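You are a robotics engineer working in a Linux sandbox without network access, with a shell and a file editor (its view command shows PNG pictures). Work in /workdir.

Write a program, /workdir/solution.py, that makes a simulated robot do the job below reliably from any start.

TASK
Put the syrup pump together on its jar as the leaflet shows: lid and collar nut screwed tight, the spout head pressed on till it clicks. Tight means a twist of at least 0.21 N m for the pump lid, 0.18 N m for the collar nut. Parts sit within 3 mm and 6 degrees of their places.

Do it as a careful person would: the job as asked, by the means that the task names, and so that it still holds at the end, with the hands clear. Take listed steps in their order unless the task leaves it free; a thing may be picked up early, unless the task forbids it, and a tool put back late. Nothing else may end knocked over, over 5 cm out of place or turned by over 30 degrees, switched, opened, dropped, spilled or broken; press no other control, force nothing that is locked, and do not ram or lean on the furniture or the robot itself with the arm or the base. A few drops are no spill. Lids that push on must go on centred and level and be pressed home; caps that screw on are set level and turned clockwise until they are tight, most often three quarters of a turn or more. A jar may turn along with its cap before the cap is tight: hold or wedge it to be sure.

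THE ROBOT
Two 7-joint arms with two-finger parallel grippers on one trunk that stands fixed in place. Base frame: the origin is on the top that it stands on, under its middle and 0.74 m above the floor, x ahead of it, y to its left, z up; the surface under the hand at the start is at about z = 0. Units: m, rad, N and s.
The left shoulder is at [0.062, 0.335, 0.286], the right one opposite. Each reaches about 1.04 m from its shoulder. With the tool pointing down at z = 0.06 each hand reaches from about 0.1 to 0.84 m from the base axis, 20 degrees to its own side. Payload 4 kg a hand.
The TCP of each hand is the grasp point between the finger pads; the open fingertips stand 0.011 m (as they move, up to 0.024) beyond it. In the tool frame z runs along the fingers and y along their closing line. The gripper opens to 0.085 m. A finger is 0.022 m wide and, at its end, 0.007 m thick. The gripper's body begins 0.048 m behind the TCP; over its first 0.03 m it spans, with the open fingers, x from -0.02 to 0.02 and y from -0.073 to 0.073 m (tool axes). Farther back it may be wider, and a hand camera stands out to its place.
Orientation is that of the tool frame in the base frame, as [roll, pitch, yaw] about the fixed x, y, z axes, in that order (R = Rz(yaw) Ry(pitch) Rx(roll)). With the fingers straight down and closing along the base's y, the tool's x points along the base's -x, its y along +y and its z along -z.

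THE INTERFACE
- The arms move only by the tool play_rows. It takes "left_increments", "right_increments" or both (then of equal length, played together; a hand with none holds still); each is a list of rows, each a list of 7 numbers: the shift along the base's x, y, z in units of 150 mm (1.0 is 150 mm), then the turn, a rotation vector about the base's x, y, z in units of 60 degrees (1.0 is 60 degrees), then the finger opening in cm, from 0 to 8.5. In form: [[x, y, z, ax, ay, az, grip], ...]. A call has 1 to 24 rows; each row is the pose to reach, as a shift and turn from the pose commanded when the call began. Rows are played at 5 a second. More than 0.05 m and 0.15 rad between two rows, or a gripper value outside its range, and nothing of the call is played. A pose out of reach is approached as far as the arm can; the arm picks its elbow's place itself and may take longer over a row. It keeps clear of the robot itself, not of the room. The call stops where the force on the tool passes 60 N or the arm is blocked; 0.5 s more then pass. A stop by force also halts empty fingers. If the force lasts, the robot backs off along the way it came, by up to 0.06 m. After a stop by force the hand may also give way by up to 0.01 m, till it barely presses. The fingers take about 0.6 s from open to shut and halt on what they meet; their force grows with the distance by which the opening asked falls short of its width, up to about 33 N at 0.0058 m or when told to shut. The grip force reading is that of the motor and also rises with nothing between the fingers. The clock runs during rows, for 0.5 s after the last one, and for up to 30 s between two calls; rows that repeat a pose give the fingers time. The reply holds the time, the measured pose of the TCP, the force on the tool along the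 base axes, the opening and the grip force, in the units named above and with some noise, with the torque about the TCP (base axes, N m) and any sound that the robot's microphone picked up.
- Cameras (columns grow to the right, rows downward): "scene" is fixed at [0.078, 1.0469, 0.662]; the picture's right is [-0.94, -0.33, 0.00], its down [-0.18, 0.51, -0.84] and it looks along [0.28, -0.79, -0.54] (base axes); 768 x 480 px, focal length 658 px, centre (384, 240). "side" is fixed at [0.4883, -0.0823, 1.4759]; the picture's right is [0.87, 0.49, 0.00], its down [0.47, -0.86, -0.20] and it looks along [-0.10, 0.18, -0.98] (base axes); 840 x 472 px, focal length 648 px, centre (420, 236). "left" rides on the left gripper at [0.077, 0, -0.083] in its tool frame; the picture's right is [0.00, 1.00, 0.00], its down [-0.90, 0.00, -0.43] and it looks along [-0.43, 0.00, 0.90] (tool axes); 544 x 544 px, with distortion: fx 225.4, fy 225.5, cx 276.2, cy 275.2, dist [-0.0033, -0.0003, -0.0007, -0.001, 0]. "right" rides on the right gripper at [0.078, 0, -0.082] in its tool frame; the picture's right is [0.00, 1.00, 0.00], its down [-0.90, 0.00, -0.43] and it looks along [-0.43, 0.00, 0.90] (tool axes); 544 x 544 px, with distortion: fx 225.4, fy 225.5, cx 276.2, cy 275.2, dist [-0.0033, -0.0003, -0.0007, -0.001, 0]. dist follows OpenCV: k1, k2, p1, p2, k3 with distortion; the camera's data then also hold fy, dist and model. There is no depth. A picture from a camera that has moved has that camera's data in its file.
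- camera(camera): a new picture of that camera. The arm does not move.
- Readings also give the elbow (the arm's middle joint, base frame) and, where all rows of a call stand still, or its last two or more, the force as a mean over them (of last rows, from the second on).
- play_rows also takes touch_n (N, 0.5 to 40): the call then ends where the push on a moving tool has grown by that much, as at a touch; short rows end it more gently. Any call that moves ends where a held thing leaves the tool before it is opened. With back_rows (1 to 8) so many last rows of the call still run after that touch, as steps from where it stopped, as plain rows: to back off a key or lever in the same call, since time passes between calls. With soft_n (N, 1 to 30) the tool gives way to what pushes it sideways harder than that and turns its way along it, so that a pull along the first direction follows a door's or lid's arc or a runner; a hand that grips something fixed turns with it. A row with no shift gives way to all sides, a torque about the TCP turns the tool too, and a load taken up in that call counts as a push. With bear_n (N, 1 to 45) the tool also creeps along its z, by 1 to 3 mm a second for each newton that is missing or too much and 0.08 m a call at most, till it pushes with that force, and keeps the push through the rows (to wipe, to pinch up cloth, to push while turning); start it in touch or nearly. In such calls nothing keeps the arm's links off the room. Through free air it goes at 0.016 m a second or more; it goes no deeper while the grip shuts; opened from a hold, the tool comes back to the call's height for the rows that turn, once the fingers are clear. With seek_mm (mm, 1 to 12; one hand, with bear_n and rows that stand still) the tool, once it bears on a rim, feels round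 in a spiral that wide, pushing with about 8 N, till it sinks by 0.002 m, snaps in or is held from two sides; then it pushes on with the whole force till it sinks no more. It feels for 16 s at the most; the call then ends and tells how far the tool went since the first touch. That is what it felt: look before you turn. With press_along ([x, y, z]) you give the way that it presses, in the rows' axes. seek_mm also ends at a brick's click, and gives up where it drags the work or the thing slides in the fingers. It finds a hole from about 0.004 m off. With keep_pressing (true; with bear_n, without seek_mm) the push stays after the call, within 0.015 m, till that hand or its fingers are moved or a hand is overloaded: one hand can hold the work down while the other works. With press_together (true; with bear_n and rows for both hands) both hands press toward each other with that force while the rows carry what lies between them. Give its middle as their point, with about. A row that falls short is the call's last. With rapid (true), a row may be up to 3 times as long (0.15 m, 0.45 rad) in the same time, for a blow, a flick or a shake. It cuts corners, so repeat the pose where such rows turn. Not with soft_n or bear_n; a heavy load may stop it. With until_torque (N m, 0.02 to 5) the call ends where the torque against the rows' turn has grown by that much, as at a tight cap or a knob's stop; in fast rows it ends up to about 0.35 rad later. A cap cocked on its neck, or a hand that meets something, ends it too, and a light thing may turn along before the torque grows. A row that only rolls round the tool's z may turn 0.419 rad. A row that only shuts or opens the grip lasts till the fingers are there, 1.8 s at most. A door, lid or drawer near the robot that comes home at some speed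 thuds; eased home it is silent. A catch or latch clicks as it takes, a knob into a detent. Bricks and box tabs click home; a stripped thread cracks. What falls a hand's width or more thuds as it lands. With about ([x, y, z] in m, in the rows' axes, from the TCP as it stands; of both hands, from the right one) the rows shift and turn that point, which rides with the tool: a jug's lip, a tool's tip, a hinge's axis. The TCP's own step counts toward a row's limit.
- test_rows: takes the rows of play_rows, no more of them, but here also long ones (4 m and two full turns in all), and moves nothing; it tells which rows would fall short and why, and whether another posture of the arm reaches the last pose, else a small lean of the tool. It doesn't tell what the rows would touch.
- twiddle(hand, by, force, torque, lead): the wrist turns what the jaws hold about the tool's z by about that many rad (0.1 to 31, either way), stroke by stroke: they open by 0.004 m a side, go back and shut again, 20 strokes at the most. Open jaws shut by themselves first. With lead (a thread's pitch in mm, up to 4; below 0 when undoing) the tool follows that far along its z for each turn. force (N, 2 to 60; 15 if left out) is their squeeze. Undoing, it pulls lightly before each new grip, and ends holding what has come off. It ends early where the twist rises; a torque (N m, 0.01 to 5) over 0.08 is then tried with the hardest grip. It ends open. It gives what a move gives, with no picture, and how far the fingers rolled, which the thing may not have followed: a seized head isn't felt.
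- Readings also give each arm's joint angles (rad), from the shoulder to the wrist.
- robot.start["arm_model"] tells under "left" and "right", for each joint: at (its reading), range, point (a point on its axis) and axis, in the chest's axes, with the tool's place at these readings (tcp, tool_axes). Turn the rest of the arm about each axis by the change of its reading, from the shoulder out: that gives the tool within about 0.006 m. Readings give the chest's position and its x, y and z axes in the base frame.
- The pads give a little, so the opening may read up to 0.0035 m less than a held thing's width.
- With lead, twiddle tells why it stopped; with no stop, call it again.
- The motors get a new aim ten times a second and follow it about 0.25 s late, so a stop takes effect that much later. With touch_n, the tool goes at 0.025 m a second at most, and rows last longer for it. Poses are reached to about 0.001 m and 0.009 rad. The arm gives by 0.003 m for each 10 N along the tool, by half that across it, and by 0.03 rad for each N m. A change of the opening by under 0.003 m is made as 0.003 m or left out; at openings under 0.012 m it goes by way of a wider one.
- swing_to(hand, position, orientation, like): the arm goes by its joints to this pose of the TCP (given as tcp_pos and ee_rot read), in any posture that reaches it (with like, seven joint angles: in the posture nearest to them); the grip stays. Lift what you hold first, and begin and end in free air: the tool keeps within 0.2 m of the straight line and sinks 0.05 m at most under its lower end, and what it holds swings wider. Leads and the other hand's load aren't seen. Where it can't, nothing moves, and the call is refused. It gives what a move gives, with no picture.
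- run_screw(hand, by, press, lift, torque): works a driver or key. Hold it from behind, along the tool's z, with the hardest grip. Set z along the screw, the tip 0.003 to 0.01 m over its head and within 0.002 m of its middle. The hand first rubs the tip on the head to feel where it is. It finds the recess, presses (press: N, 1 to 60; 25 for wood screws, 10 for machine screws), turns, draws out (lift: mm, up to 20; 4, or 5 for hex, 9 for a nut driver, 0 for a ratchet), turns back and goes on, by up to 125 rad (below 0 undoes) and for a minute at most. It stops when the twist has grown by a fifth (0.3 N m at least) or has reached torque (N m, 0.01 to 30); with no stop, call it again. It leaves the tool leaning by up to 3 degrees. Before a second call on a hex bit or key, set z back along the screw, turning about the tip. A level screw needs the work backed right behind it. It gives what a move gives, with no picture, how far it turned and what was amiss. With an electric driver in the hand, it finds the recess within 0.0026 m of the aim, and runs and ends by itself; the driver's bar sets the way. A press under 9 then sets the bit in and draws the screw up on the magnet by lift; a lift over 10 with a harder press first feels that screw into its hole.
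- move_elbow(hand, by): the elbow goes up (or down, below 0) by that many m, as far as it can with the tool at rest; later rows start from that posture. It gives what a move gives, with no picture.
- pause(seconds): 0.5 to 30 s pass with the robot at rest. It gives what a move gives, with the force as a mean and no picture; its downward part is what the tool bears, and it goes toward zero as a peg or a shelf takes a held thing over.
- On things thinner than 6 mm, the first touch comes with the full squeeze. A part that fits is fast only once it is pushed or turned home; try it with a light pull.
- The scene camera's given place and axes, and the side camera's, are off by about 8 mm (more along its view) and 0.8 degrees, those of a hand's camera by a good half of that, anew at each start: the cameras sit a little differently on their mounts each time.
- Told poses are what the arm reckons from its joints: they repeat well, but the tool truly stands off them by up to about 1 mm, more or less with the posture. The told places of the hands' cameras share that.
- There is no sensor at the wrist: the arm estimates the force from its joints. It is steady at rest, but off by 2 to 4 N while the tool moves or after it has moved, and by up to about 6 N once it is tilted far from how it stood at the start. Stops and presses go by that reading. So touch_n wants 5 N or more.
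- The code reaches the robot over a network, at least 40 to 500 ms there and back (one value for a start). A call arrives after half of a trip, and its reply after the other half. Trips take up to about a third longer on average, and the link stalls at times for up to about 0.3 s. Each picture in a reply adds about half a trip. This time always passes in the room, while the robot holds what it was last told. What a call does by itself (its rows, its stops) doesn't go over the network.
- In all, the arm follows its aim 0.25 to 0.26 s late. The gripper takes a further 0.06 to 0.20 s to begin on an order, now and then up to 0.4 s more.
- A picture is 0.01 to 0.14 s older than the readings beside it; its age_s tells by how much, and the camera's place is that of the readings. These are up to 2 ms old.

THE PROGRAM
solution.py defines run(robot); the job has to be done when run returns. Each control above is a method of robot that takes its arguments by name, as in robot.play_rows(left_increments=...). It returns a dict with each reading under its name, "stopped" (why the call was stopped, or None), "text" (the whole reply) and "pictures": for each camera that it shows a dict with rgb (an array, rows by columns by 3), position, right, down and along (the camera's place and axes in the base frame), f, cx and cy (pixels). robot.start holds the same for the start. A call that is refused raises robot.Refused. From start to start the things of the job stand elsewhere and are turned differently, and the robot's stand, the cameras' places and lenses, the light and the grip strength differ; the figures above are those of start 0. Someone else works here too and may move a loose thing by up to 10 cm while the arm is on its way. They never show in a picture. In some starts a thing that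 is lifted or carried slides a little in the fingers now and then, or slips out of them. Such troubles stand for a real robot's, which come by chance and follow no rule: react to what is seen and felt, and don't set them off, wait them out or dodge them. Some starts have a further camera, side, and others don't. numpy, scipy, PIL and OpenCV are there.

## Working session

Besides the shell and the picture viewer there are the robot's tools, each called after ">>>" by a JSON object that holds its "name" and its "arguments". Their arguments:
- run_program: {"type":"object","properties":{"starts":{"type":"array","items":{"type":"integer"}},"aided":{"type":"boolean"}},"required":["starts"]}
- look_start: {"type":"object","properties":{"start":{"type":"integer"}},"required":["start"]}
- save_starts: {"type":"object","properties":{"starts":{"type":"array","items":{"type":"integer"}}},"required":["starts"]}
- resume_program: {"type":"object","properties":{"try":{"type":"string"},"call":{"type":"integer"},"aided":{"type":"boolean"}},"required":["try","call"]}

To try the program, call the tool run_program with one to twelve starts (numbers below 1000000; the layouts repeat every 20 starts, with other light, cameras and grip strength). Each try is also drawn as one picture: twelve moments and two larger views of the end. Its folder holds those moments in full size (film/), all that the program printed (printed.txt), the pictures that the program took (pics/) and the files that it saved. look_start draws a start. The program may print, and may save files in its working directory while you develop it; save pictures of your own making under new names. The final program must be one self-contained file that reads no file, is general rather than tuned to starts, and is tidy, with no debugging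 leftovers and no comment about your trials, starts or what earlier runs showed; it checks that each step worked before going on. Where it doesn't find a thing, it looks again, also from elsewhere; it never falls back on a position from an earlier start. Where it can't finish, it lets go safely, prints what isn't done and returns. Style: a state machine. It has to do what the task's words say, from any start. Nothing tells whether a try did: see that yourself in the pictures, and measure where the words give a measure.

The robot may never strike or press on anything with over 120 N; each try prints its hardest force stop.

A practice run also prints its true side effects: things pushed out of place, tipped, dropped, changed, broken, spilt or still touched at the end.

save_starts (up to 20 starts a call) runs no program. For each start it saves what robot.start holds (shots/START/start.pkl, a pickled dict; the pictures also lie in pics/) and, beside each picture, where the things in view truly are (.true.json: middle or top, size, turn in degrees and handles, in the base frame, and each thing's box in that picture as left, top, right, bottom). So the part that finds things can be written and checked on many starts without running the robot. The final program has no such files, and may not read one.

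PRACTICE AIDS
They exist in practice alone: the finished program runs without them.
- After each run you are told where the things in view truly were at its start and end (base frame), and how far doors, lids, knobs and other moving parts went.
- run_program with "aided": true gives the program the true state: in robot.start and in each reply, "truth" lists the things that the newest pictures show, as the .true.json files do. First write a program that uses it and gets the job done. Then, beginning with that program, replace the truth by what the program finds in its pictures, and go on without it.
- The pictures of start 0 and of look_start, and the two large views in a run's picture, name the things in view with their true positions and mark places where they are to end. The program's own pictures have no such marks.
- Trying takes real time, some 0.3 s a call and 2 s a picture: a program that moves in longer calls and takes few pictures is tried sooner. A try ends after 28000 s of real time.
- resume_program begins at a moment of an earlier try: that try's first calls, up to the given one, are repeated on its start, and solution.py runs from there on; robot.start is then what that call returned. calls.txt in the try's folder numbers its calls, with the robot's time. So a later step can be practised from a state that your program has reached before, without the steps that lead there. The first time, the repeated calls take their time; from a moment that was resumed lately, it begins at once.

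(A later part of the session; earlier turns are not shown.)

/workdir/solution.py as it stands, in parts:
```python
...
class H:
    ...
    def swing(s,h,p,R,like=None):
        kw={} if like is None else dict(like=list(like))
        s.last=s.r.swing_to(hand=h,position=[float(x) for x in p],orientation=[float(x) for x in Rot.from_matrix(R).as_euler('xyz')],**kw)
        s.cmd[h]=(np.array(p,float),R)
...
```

View /workdir/view/b.png

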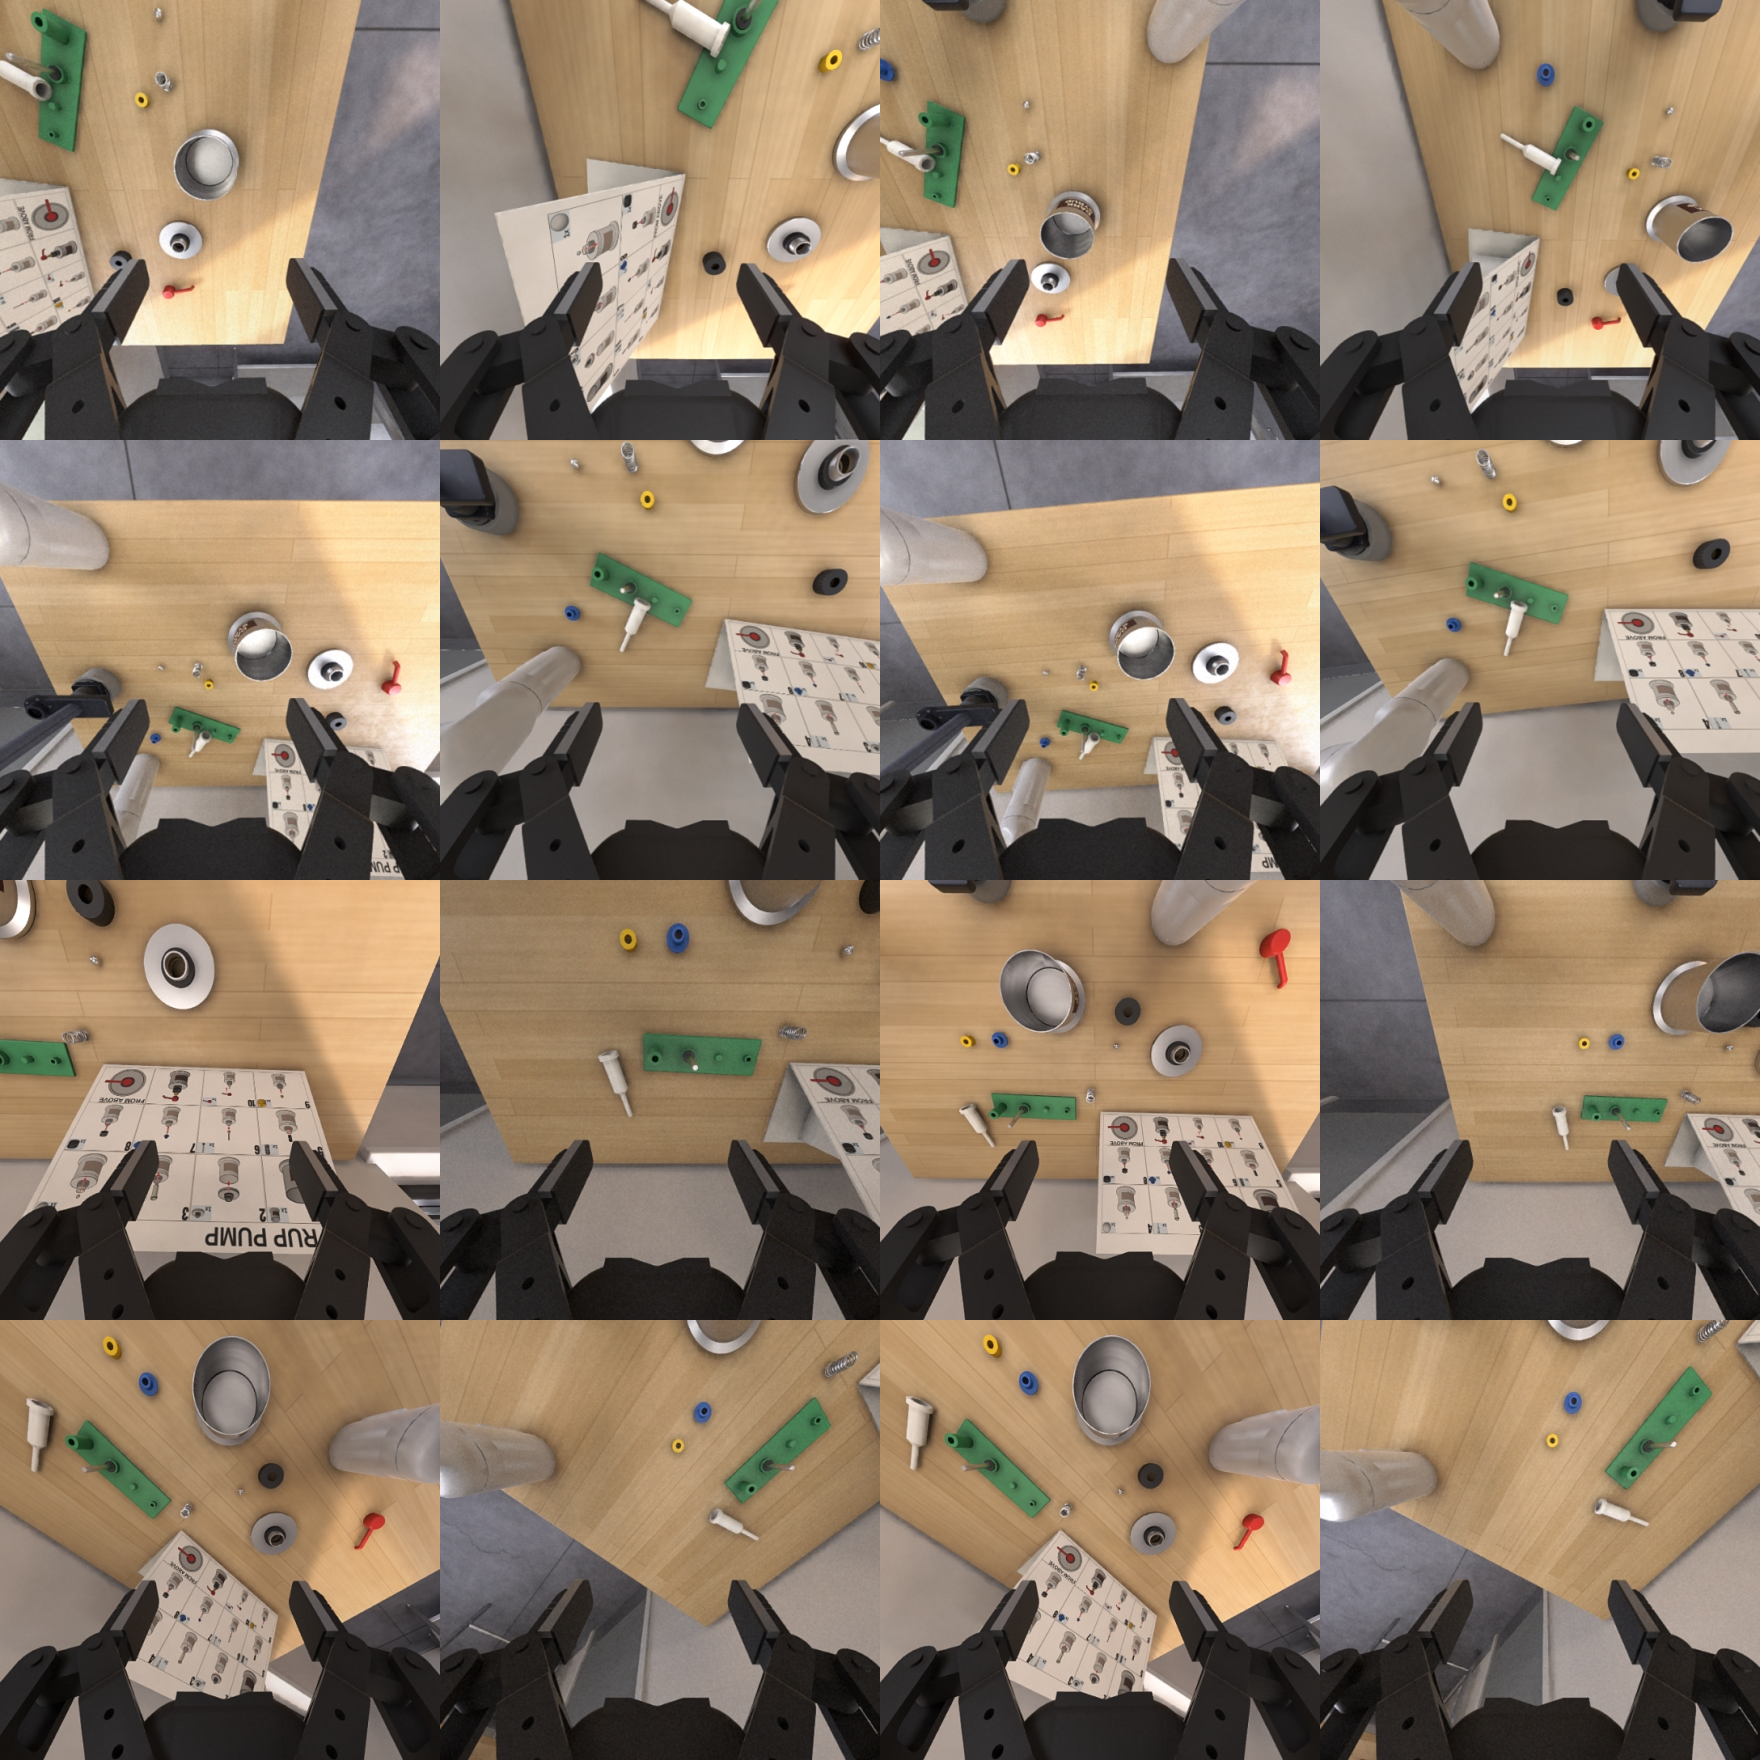

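View /workdir/view/a.png

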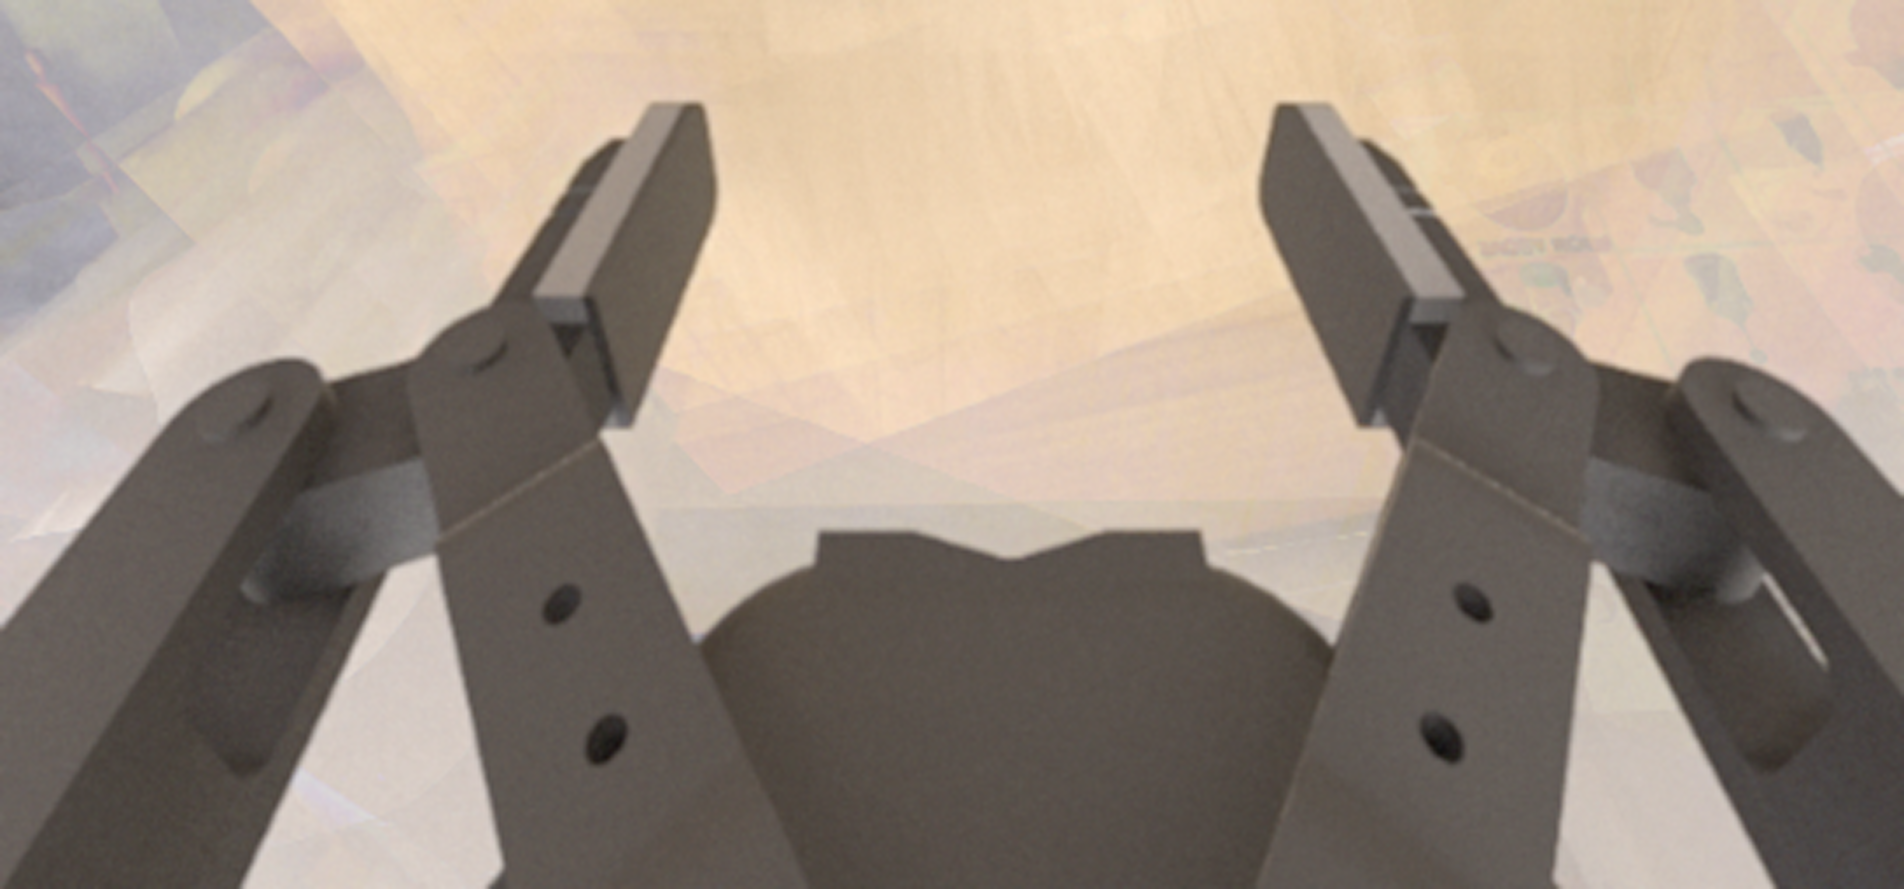

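```bash
cd /workdir; mkdir -p src
cat > src/10_geometry.py <<'EOF'
import cv2
import numpy as np
from scipy import ndimage
from scipy.spatial.transform import Rotation

# ----------------------------------------------------------------------------
# Geometry: a pose is a 4 x 4 matrix; lengths are in metres, angles in radians
# ----------------------------------------------------------------------------

UP = np.array([0.0, 0.0, 1.0])
DEGREE = np.pi / 180
inverse = np.linalg.inv


class Setback(Exception):
    """A step did not work out; the state machine takes a fresh look and tries again."""


def length(v):
    return np.linalg.norm(v, axis=-1)


def unit(v):
    v = np.asarray(v, float)
    return v / np.maximum(length(v), 1e-12)[..., None]


def wrap(angle):
    return (angle + np.pi) % (2 * np.pi) - np.pi


def heading(angle):
    return np.stack([np.cos(angle), np.sin(angle), np.zeros_like(angle, float)], axis=-1)


def pose_of(position=(0, 0, 0), axes=np.eye(3)):
    pose = np.eye(4)
    pose[:3, :3], pose[:3, 3] = axes, position
    return pose


def shift(x=0.0, y=0.0, z=0.0):
    return pose_of((x, y, z))


def turn(x=0.0, y=0.0, z=0.0):
    return pose_of(axes=Rotation.from_rotvec((x, y, z)).as_matrix())


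def pose_along(position, axis):
    """A pose whose z is the given axis and whose y is level."""
    z = unit(axis)
    y = unit(np.cross(UP, z)) if abs(z[2]) < 0.999999 else np.array([0.0, 1.0, 0.0])
    return pose_of(position, np.column_stack([np.cross(y, z), y, z]))


def yaw_of(pose):
    return np.arctan2(pose[1, 0], pose[0, 0])


def lean_of(pose):
    return np.arccos(np.clip(pose[2, 2], -1, 1))


def transform(pose, points):
    return np.asarray(points) @ pose[:3, :3].T + pose[:3, 3]


def gap(start, end):
    """The shift and the rotation vector that lead from one pose (or stack of poses) to another."""
    rotation = end[..., :3, :3] @ np.swapaxes(start[..., :3, :3], -1, -2)
    return end[..., :3, 3] - start[..., :3, 3], Rotation.from_matrix(rotation).as_rotvec()


def moved(pose, offset, rotation=(0, 0, 0)):
    return pose_of(pose[:3, 3] + offset, Rotation.from_rotvec(rotation).as_matrix() @ pose[:3, :3])


def between(start, end, count):
    """Evenly spaced poses after start, up to and with end."""
    offset, rotation = gap(start, end)
    share = np.arange(1, count + 1)[:, None] / count
    poses = np.tile(np.eye(4), (count, 1, 1))
    poses[:, :3, 3] = start[:3, 3] + share * offset
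    poses[:, :3, :3] = Rotation.from_rotvec(share * rotation).as_matrix() @ start[:3, :3]
    return poses


POINT_DOWN = turn(y=np.pi)


class Cylinder:
    """A solid cylinder that stands on the origin of a pose, along its z."""

    def __init__(self, pose, radius, low, high):
        self.into, self.radius, self.low, self.high = inverse(pose), radius, low, high

    def distance(self, points):
        local = transform(self.into, points)
        radial = np.hypot(local[..., 0], local[..., 1]) - self.radius
        axial = np.maximum(self.low - local[..., 2], local[..., 2] - self.high)
        outside = np.hypot(np.maximum(radial, 0), np.maximum(axial, 0))
        return outside + np.minimum(np.maximum(radial, axial), 0)


class Box:
    """A solid box between two corners, in the axes of a pose."""

    def __init__(self, pose, low, high):
        self.into, self.low, self.high = inverse(pose), np.array(low), np.array(high)

    def distance(self, points):
        local = transform(self.into, points)
        beyond = np.maximum(self.low - local, local - self.high)
        return length(np.maximum(beyond, 0)) + np.minimum(beyond.max(axis=-1), 0)
EOF
cat > src/30_arm.py <<'EOF'


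# ----------------------------------------------------------------------------
# The arms: kinematics, body and the calls that move them
# ----------------------------------------------------------------------------

FULL_OPENING = 0.085
ROW_STEP, ROW_TURN, ROWS_PER_CALL = 0.046, 0.14, 24
JOINT_MARGIN = 0.06


def tip_depth(opening):
    """How far the fingertips stand beyond the TCP; the fingers swing on an arc."""
    return np.sqrt(0.0571 ** 2 - (opening / 2 - 0.0051) ** 2) - 0.0327


def hand_spheres(opening):
    """Rows of x, y, z and radius, in the tool frame, that cover the gripper and its cameras."""
    tip, half = tip_depth(opening), opening / 2
    paired = [(0.007, half + 0.004, tip - 0.004, 0.004), (-0.007, half + 0.004, tip - 0.004, 0.004),
              (0.0, half + 0.004, tip - 0.004, 0.004), (0.004, half + 0.007, tip - 0.015, 0.008),
              (-0.004, half + 0.007, tip - 0.015, 0.008), (0.0, half + 0.008, tip - 0.030, 0.012),
              (0.0, half + 0.010, tip - 0.047, 0.017), (0.0, half + 0.022, tip - 0.060, 0.018),
              (0.0, 0.054, -0.085, 0.021), (0.0, 0.020, -0.073, 0.025), (0.060, 0.026, -0.168, 0.028)]
    central = [(0.0, 0.0, -0.100, 0.042), (0.0, 0.0, -0.140, 0.046), (0.085, 0.0, -0.093, 0.028),
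               (0.055, 0.0, -0.112, 0.022)]
    return np.array(paired + [(x, -y, z, r) for x, y, z, r in paired] + central)


class Arm:
    """One arm: its model, its last readings and the pose that it was last told."""

    # Spheres along the links: from joint, to joint, share of the way, radius.
    LINKS = np.array([(1, 3, 0.4, 0.055), (1, 3, 0.6, 0.055), (1, 3, 0.8, 0.06), (1, 3, 1.0, 0.07),
                      (3, 5, 0.25, 0.055), (3, 5, 0.5, 0.05), (3, 5, 0.75, 0.05), (3, 5, 1.0, 0.06),
                      (5, 6, 0.4, 0.052), (5, 6, 0.75, 0.048)])

    def __init__(self, name, start):
        model = start["arm_model"][name]
        chest = pose_of(start["chest position"], np.transpose(start["chest axes"]))
        self.name = name
        self.rest = np.array(model["at"])
        self.low, self.high = np.transpose(model["range"])
        self.points = transform(chest, model["point"])
        self.axes = unit(np.array(model["axis"]) @ chest[:3, :3].T)
        self.cross = np.cross(self.axes[:, None], -np.eye(3))
        self.tool = chest @ pose_of(model["tcp"], Rotation.from_matrix(np.transpose(model["tool_axes"])).as_matrix())
        self.base = self.points[0] * (1, 1, 0)
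        self.read(start)
        self.aim, self.aim_readings, self.order = self.pose, 1, FULL_OPENING
        self.load = np.zeros((0, 4))

    def read(self, reply):
        axes = Rotation.from_euler("xyz", reply[self.name + "_ee_rot"]).as_matrix()
        self.pose = pose_of(reply[self.name + "_tcp_pos"], axes)
        self.joints = np.array(reply[self.name + "_joint angles"])
        self.opening = reply[self.name + "_gripper_width"]
        self.force = np.array(reply.get(self.name + "_mean force", reply[self.name + "_ft_force"]))
        self.torque = np.array(reply[self.name + "_ft_torque"])

    def forward(self, joints):
        """For rows of joint angles: the tool poses, and each joint's point and axis."""
        count = len(joints)
        rotation, origin = np.tile(np.eye(3), (count, 1, 1)), np.zeros((count, 3))
        points, axes = np.empty((count, 7, 3)), np.empty((count, 7, 3))
        for i, cross in enumerate(self.cross):
            points[:, i], axes[:, i] = rotation @ self.points[i] + origin, rotation @ self.axes[i]
            angle = (joints[:, i] - self.rest[i])[:, None, None]
            rotation = rotation @ (np.eye(3) + np.sin(angle) * cross + (1 - np.cos(angle)) * (cross @ cross))
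            origin = points[:, i] - rotation @ self.points[i]
        poses = np.tile(np.eye(4), (count, 1, 1))
        poses[:, :3, :3], poses[:, :3, 3] = rotation @ self.tool[:3, :3], rotation @ self.tool[:3, 3] + origin
        return poses, points, axes

    def solve(self, joints, goals, rounds=8):
        """Go to the goals by the least joint motion, as the arm does; gives joints and whether they got there."""
        for _ in range(rounds):
            poses, points, axes = self.forward(joints)
            error = np.hstack(gap(poses, goals))
            jacobian = np.concatenate([np.cross(axes, poses[:, None, :3, 3] - points), axes], axis=2)
            normal = np.swapaxes(jacobian, 1, 2) @ jacobian + 2e-5 * np.eye(6)
            step = (jacobian @ np.linalg.solve(normal, error[..., None]))[..., 0]
            joints = joints + step / np.maximum(1, np.abs(step).max(axis=1, keepdims=True) / 0.3)
        return joints, (np.abs(error).max(axis=1) < 0.003) & (self.slack(joints) > JOINT_MARGIN)

    def slack(self, joints):
        """How far each posture is from a joint's end or from a stretched elbow."""
        return np.minimum(np.minimum(joints - self.low, self.high - joints).min(axis=-1), joints[..., 3] - 0.2)

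    def postures(self, goals, swivels=(0.0,)):
        """Elbow-up postures for each goal, by swivel and wrist flip: (goals, kinds, 7), and which are good."""
        straight, points, axes = (item[0] for item in self.forward(np.zeros((1, 7))))
        sense = np.sign(axes[:, 2])
        upper, fore, hand = np.diff([points[1, 2], points[3, 2], points[5, 2], straight[2, 3]])
        shape = (len(goals), 2 * len(swivels))
        goals = np.repeat(goals, shape[1], axis=0)
        swivel = np.tile(np.repeat(swivels, 2), shape[0])
        flip = np.tile([1, -1], len(goals) // 2)

        wrist = goals[:, :3, 3] - hand * goals[:, :3, 2] - self.base - UP * points[1, 2]
        bend = np.arccos(np.clip((length(wrist) ** 2 - upper ** 2 - fore ** 2) / (2 * upper * fore), -0.9, 0.99))
        radius = length(wrist[:, :2])
        aside = np.arcsin(np.clip(fore * np.sin(bend) * np.sin(swivel) / radius, -0.95, 0.95))
        joints = np.zeros((len(goals), 7))
        joints[:, 0] = sense[0] * wrap(np.arctan2(wrist[:, 1], wrist[:, 0]) - aside)
        joints[:, 1] = (np.arctan2(radius * np.cos(aside), wrist[:, 2])
                        - np.arctan2(fore * np.sin(bend) * np.cos(swivel), upper + fore * np.cos(bend)))
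        joints[:, 2], joints[:, 3] = sense[2] * swivel, bend

        poses, _, axes = self.forward(joints)
        basis = np.stack([np.cross(axes[:, 5], poses[:, :3, 2]), axes[:, 5], poses[:, :3, 2]], axis=2)
        rest = np.swapaxes(basis, 1, 2) @ goals[:, :3, :3] @ np.swapaxes(poses[:, :3, :3], 1, 2) @ basis
        joints[:, 4] = sense[4] * np.arctan2(flip * rest[:, 1, 2], flip * rest[:, 0, 2])
        joints[:, 5] = flip * np.arccos(np.clip(rest[:, 2, 2], -1, 1))
        joints[:, 6] = sense[6] * np.arctan2(flip * rest[:, 2, 1], -flip * rest[:, 2, 0])
        joints, good = self.solve(joints, goals)
        return joints.reshape(*shape, 7), good.reshape(shape)

    def link_spheres(self, points):
        first, second = self.LINKS[:, 0].astype(int), self.LINKS[:, 1].astype(int)
        return points[:, first] + self.LINKS[:, 2:3] * (points[:, second] - points[:, first]), self.LINKS[:, 3]

    def outline(self):
        """Centres and radii of a few spheres that cover the whole arm as it stands."""
        poses, points, _ = self.forward(self.joints[None])
        centres, radii = self.link_spheres(points)
        hand = np.array([(0, 0.03, -0.015, 0.036), (0, -0.03, -0.015, 0.036), (0, 0.04, -0.07, 0.045),
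                         (0, -0.04, -0.07, 0.045), (0, 0, -0.13, 0.05), (0.08, 0, -0.095, 0.034),
                         (0.055, 0, -0.168, 0.05), *self.load])
        return (np.vstack([points[0, 1], 0.8 * points[0, 1] + 0.2 * points[0, 3], centres[0],
                           transform(poses[0], hand[:, :3])]), np.r_[0.072, 0.058, radii, hand[:, 3]])


class Rig:
    """The robot's controls, in terms of poses."""

    def __init__(self, robot):
        self.robot = robot
        self.arms = [Arm(name, robot.start) for name in ("left", "right")]

    def other(self, arm):
        return self.arms[arm is self.arms[0]]

    def call(self, control, **arguments):
        try:
            reply = getattr(self.robot, control)(**arguments)
        except self.robot.Refused as refusal:
            raise Setback(f"{control} was refused: {refusal}") from refusal
        if "left_tcp_pos" in reply:
            for arm in self.arms:
                arm.read(reply)
        return reply

    def special(self, control, arm, **arguments):
        """Use a control that steers the hand by itself."""
        reply = self.call(control, hand=arm.name, **arguments)
        arm.aim, arm.aim_readings = arm.pose, 0
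        return reply

    def play(self, paths, **options):
        """Play rows of poses, given by arm; tells whether all were played, and gives the last reply."""
        count = max(len(path) for path in paths.values())
        for first in range(0, count, ROWS_PER_CALL):
            index = np.arange(first, min(first + ROWS_PER_CALL, count))
            chunks = {arm: np.asarray(path)[np.minimum(index, len(path) - 1)] for arm, path in paths.items()}
            rows = {}
            for arm, chunk in chunks.items():
                offset, rotation = gap(arm.aim, chunk)
                rows[arm.name + "_increments"] = np.column_stack(
                    [offset / 0.15, rotation / (60 * DEGREE), np.full(len(chunk), 100 * arm.order)]).tolist()
            reply = self.call("play_rows", **rows, **options)
            whole = not reply["stopped"] and "out of reach" not in reply["text"]
            for arm, chunk in chunks.items():
                self.track_aim(arm, chunk[-1], whole and "bear_n" not in options and "soft_n" not in options)
            if not whole:
                break
        return whole, reply

    @staticmethod
    def track_aim(arm, told, as_told):
        """Rows count from the commanded pose: keep it, and learn it anew from the readings after a stop."""
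        if not as_told:
            arm.aim, arm.aim_readings = arm.pose, 0
            return
        offset, rotation = gap(told, arm.pose)
        arm.aim = told
        if length(arm.force) < 7 and length(gap(told, arm.pose)[0]) < 0.02:
            arm.aim_readings += 1
            arm.aim = moved(told, offset / arm.aim_readings, rotation / arm.aim_readings)

    def glide(self, arm, *goals, step=ROW_STEP, settle=0, **options):
        """Move in straight lines through the goals."""
        path, start = [], arm.aim
        for goal in goals:
            offset, rotation = gap(start, goal)
            path.extend(between(start, goal, 1 + int(max(length(offset) / step, length(rotation) / ROW_TURN))))
            start = goal
        return self.play({arm: path + [start] * settle}, **options)

    def set_fingers(self, arm, opening):
        arm.order = float(np.clip(opening, 0, FULL_OPENING))
        self.play({arm: [arm.aim] * 2})

    def picture(self, arm):
        return self.call("camera", camera=arm.name)["pictures"][arm.name]
EOF
cat > src/40_planner.py <<'EOF'


# ----------------------------------------------------------------------------
# Planning: postures and ways that keep clear of everything known
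# ----------------------------------------------------------------------------

SWIVELS = (0.0, 0.6, -0.6, 1.1, -1.1)
TRAVEL_MARGIN = 0.025


def as_rows(start, path):
    """Thin a finely sampled path out to rows that are as long as the robot allows."""
    offset, rotation = gap(np.concatenate([start[None], path[:-1]]), path)
    effort = np.cumsum(np.maximum(length(offset) / ROW_STEP, length(rotation) / ROW_TURN))
    count = int(effort[-1]) + 1
    rows = []
    for mark in np.arange(1, count + 1) * effort[-1] / count:
        i = min(np.searchsorted(effort, mark), len(path) - 1)
        before, spent = (path[i - 1], effort[i - 1]) if i else (start, 0.0)
        share = (mark - spent) / max(effort[i] - spent, 1e-9)
        rows.append(moved(before, share * offset[i], share * rotation[i]))
    return rows


class Planner:
    """Chooses postures and ways, and has the rig follow them."""

    def __init__(self, rig, world):
        self.rig, self.world = rig, world

    def hand_clearance(self, poses, opening, skip=(), load=()):
        """Least distance of the hand from the things in the room, for each tool pose."""
        spheres = np.vstack([hand_spheres(opening), np.reshape(load, (-1, 4))])
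        centres = spheres[:, :3] @ np.swapaxes(poses[:, :3, :3], 1, 2) + poses[:, None, :3, 3]
        return (self.world.distance(centres, skip) - spheres[:, 3]).min(axis=1)

    def arm_clearance(self, arm, joints, alone=False):
        """Least distance of the links from the room, and of links and hand from the robot, for each posture."""
        poses, points, _ = arm.forward(joints)
        centres, radii = arm.link_spheres(points)
        room = (self.world.distance(centres, skip=[arm.name]) - radii).min(axis=1)
        spheres = np.vstack([hand_spheres(0.06)[[4, 7, 10, 15, 18, 21, 22, 23, 24]], arm.load])
        hand = spheres[:, :3] @ np.swapaxes(poses[:, :3, :3], 1, 2) + poses[:, None, :3, 3]
        centres, radii = np.concatenate([centres, hand], axis=1), np.r_[radii, spheres[:, 3]]
        own = length(centres[:, 7:, None] - centres[:, None, :2]) - radii[7:, None] - radii[:2]
        room = np.minimum(room, own.min(axis=(1, 2)))
        if alone:
            return room
        others, other_radii = self.rig.other(arm).outline()
        apart = length(centres[:, :, None] - others) - radii[:, None] - other_radii
        return np.minimum(room, apart.min(axis=(1, 2)))

    def strain(self, arm, joints, alone=False):
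        """How awkward each posture is; infinite where it would touch something."""
        room = self.arm_clearance(arm, joints, alone)
        elbow = arm.forward(joints)[1][:, 3, 2]
        cost = (2 * np.maximum(0, 0.45 - arm.slack(joints)) + 15 * np.maximum(0, 0.06 - room)
                + 3 * np.maximum(0, 0.35 - np.abs(joints[:, 5])) + 0.3 * (joints[:, 5] < 0)
                + 2 * np.maximum(0, 0.55 - elbow) + 0.1 * np.abs(joints[:, 2]))
        return np.where(room > 0.012, cost, np.inf)

    def ease(self, arm, *stations):
        """For stacks of poses passed in turn: the strain of the best posture for each, with the other arm away."""
        joints, good = arm.postures(stations[0], SWIVELS[:3])
        kinds = good.shape[1]
        cost = np.full(good.size, np.inf)
        index = np.flatnonzero(good)
        joints, worst = joints.reshape(-1, 7)[index], np.zeros(len(index))
        for station in stations:
            if len(index):
                joints, good = arm.solve(joints, station[index // kinds], 5)
                worst = np.maximum(worst, np.where(good, self.strain(arm, joints, alone=True), np.inf))
        cost[index] = worst
        return cost.reshape(-1, kinds).min(axis=1)

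    def follow(self, arm, joints, paths):
        """Predict the postures along equally long paths: (paths, poses, 7), and which paths can be followed."""
        track, good = [], np.ones(len(paths), bool)
        for i in range(paths.shape[1]):
            before = joints
            joints, reached = arm.solve(joints, paths[:, i], 3)
            good &= (reached | (arm.slack(joints) > arm.slack(before) - 0.002) & (i < 8))
            good &= np.abs(joints - before).max(axis=1) < 0.6
            track.append(joints)
        return np.stack(track, axis=1), good

    def way(self, arm, goal, then=(), skip=()):
        """Rows that lead to the goal and leave the arm able to go on to further poses, or None."""
        for start in self.ways(arm, goal, then, skip, by_joints=False):
            return as_rows(arm.aim, start[0])
        return None

    def ways(self, arm, goal, then, skip, by_joints):
        """Clear ways up, across and down to the goal, the best first: (poses, posture over the goal)."""
        ends, good = arm.postures(goal[None], SWIVELS)
        ends = np.vstack([ends[good], *[item for item, ok in zip(*arm.solve(arm.joints[None], goal[None], 15)) if ok]])
        if not len(ends):
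            return
        opening = max(arm.opening, arm.order)
        ends_room = self.hand_clearance(np.array([arm.aim, goal]), opening, skip, arm.load)
        for height in (0.0, 0.10, 0.15, 0.20, 0.25, 0.30, 0.36, 0.42, 0.50):
            if 0 < height < min(arm.aim[2, 3], goal[2, 3]):
                continue
            first, last = (shift(z=max(0, height - pose[2, 3])) @ pose for pose in (arm.aim, goal))
            begin = arm.solve(arm.joints[None], first[None])[0]
            over = arm.solve(ends, np.tile(last, (len(ends), 1, 1)))[0]
            across = begin + np.linspace(0, 1, 31)[1:, None] * (over - begin)[:, None]
            onward = [between(a, b, 3) for a, b in zip([goal, *then], then)]
            paths = np.array([np.concatenate([between(arm.aim, first, 5), arm.forward(joints)[0][:-1], last[None],
                                              between(last, goal, 5), *onward]) for joints in across])
            room = self.hand_clearance(paths[:, :40].reshape(-1, 4, 4), opening, skip, arm.load).reshape(-1, 40)
            travelled = [length(paths[:, :40, :3, 3] - pose[:3, 3]) for pose in (arm.aim, goal)]
            needed = np.minimum(TRAVEL_MARGIN, np.minimum(*[min(end, 0.01) - 0.002 + 0.1 * np.maximum(0, far - 0.08)
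                                                           for end, far in zip(ends_room, travelled)]))
            clear = (room >= needed).all(axis=1)
            if not clear.any():
                continue
            paths, across, over = paths[clear], across[clear], over[clear]
            if by_joints:
                track, good = self.follow(arm, over, paths[:, 35:])
                track = np.concatenate([across, track], axis=1)
            else:
                track, good = self.follow(arm, np.tile(arm.joints, (len(paths), 1)), paths)
            least = self.arm_clearance(arm, track.reshape(-1, 7)).reshape(len(paths), -1).min(axis=1)
            good &= least > min(0.012, self.arm_clearance(arm, arm.joints[None])[0] - 0.002)
            cost = self.strain(arm, track[:, -1]) + 0.1 * np.abs(np.diff(track, axis=1)).max(axis=2).sum(axis=1)
            for i in np.argsort(cost):
                if good[i] and np.isfinite(cost[i]):
                    yield paths[i, :40], over[i]

    def raise_elbow(self, arm):
        """Least-motion moves let the elbow drift sideways; bring it back up where that is clear."""
        joints, good = arm.postures(arm.pose[None])
        if not good.any():
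            return
        best = min(joints[good], key=lambda item: np.abs(item - arm.joints)[4:].max())
        rise = np.diff(arm.forward(np.array([arm.joints, best]))[1][:, 3, 2])[0]
        on_the_way = arm.joints + np.linspace(0.2, 1, 5)[:, None] * (best - arm.joints)
        if rise > 0.03 and np.abs(best - arm.joints).max() < 1.8 and self.arm_clearance(arm, on_the_way).min() > 0.03:
            self.rig.special("move_elbow", arm, by=float(rise - 0.004))

    def travel(self, arm, goal, then=(), skip=()):
        """Take the hand to the goal through free air."""
        rows = self.way(arm, goal, then, skip)
        if rows is None:
            self.raise_elbow(arm)
            rows = self.way(arm, goal, then, skip)
        if rows is not None:
            whole, reply = self.rig.play({arm: rows})
        else:
            path, over = next(self.ways(arm, goal, then, skip, by_joints=True), (None, None))
            if path is None:
                raise Setback(f"no clear way for the {arm.name} hand")
            self.rig.glide(arm, path[4])
            self.rig.special("swing_to", arm, position=path[34, :3, 3].tolist(), like=over.tolist(),
                             orientation=Rotation.from_matrix(path[34, :3, :3]).as_euler("xyz").tolist())
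            whole, reply = self.rig.glide(arm, goal)
        if not whole:
            raise Setback(f"the {arm.name} hand did not arrive ({reply['stopped'] or 'out of reach'})")
EOF
python3 - <<'EOF'
import pickle,numpy as np
# triangulate mast / table / leaflet features roughly from the fixed cameras for the obstacle model
import cv2
for i in (0,7,9):
    s=pickle.load(open(f'/workdir/shots/{i}/start.pkl','rb'))
    out=[]
    for c in ('scene','side'):
        p=s['pictures'][c]; im=p['rgb'][...,::-1].copy()
        def pr(X):
            d=np.array(X)-p['position']; z=d@p['along']; return (int(p['cx']+p['f']*(d@p['right'])/z),int(p['cy']+p['f']*(d@p['down'])/z))
        for z in (0,0.1):
            for a in np.arange(0,6.28,0.2): cv2.circle(im,pr([0.05*np.cos(a),0.05*np.sin(a),z]),1,(0,255,0),-1)
        for t in np.arange(0,0.6,0.05): cv2.circle(im,pr([-0.0-0.36*t,0,0.1+t]),2,(0,0,255),-1)
        for x in (-0.1,-0.05,0,0.05,0.1): cv2.circle(im,pr([x,0,0.1]),2,(255,255,0),-1)
        out.append(cv2.resize(im,(640,380)))
    o=np.hstack(out) if i==0 else np.vstack([o,np.hstack(out)])
cv2.imwrite('/workdir/view/a.png',o)
EOF
```

```text
(no output)
```

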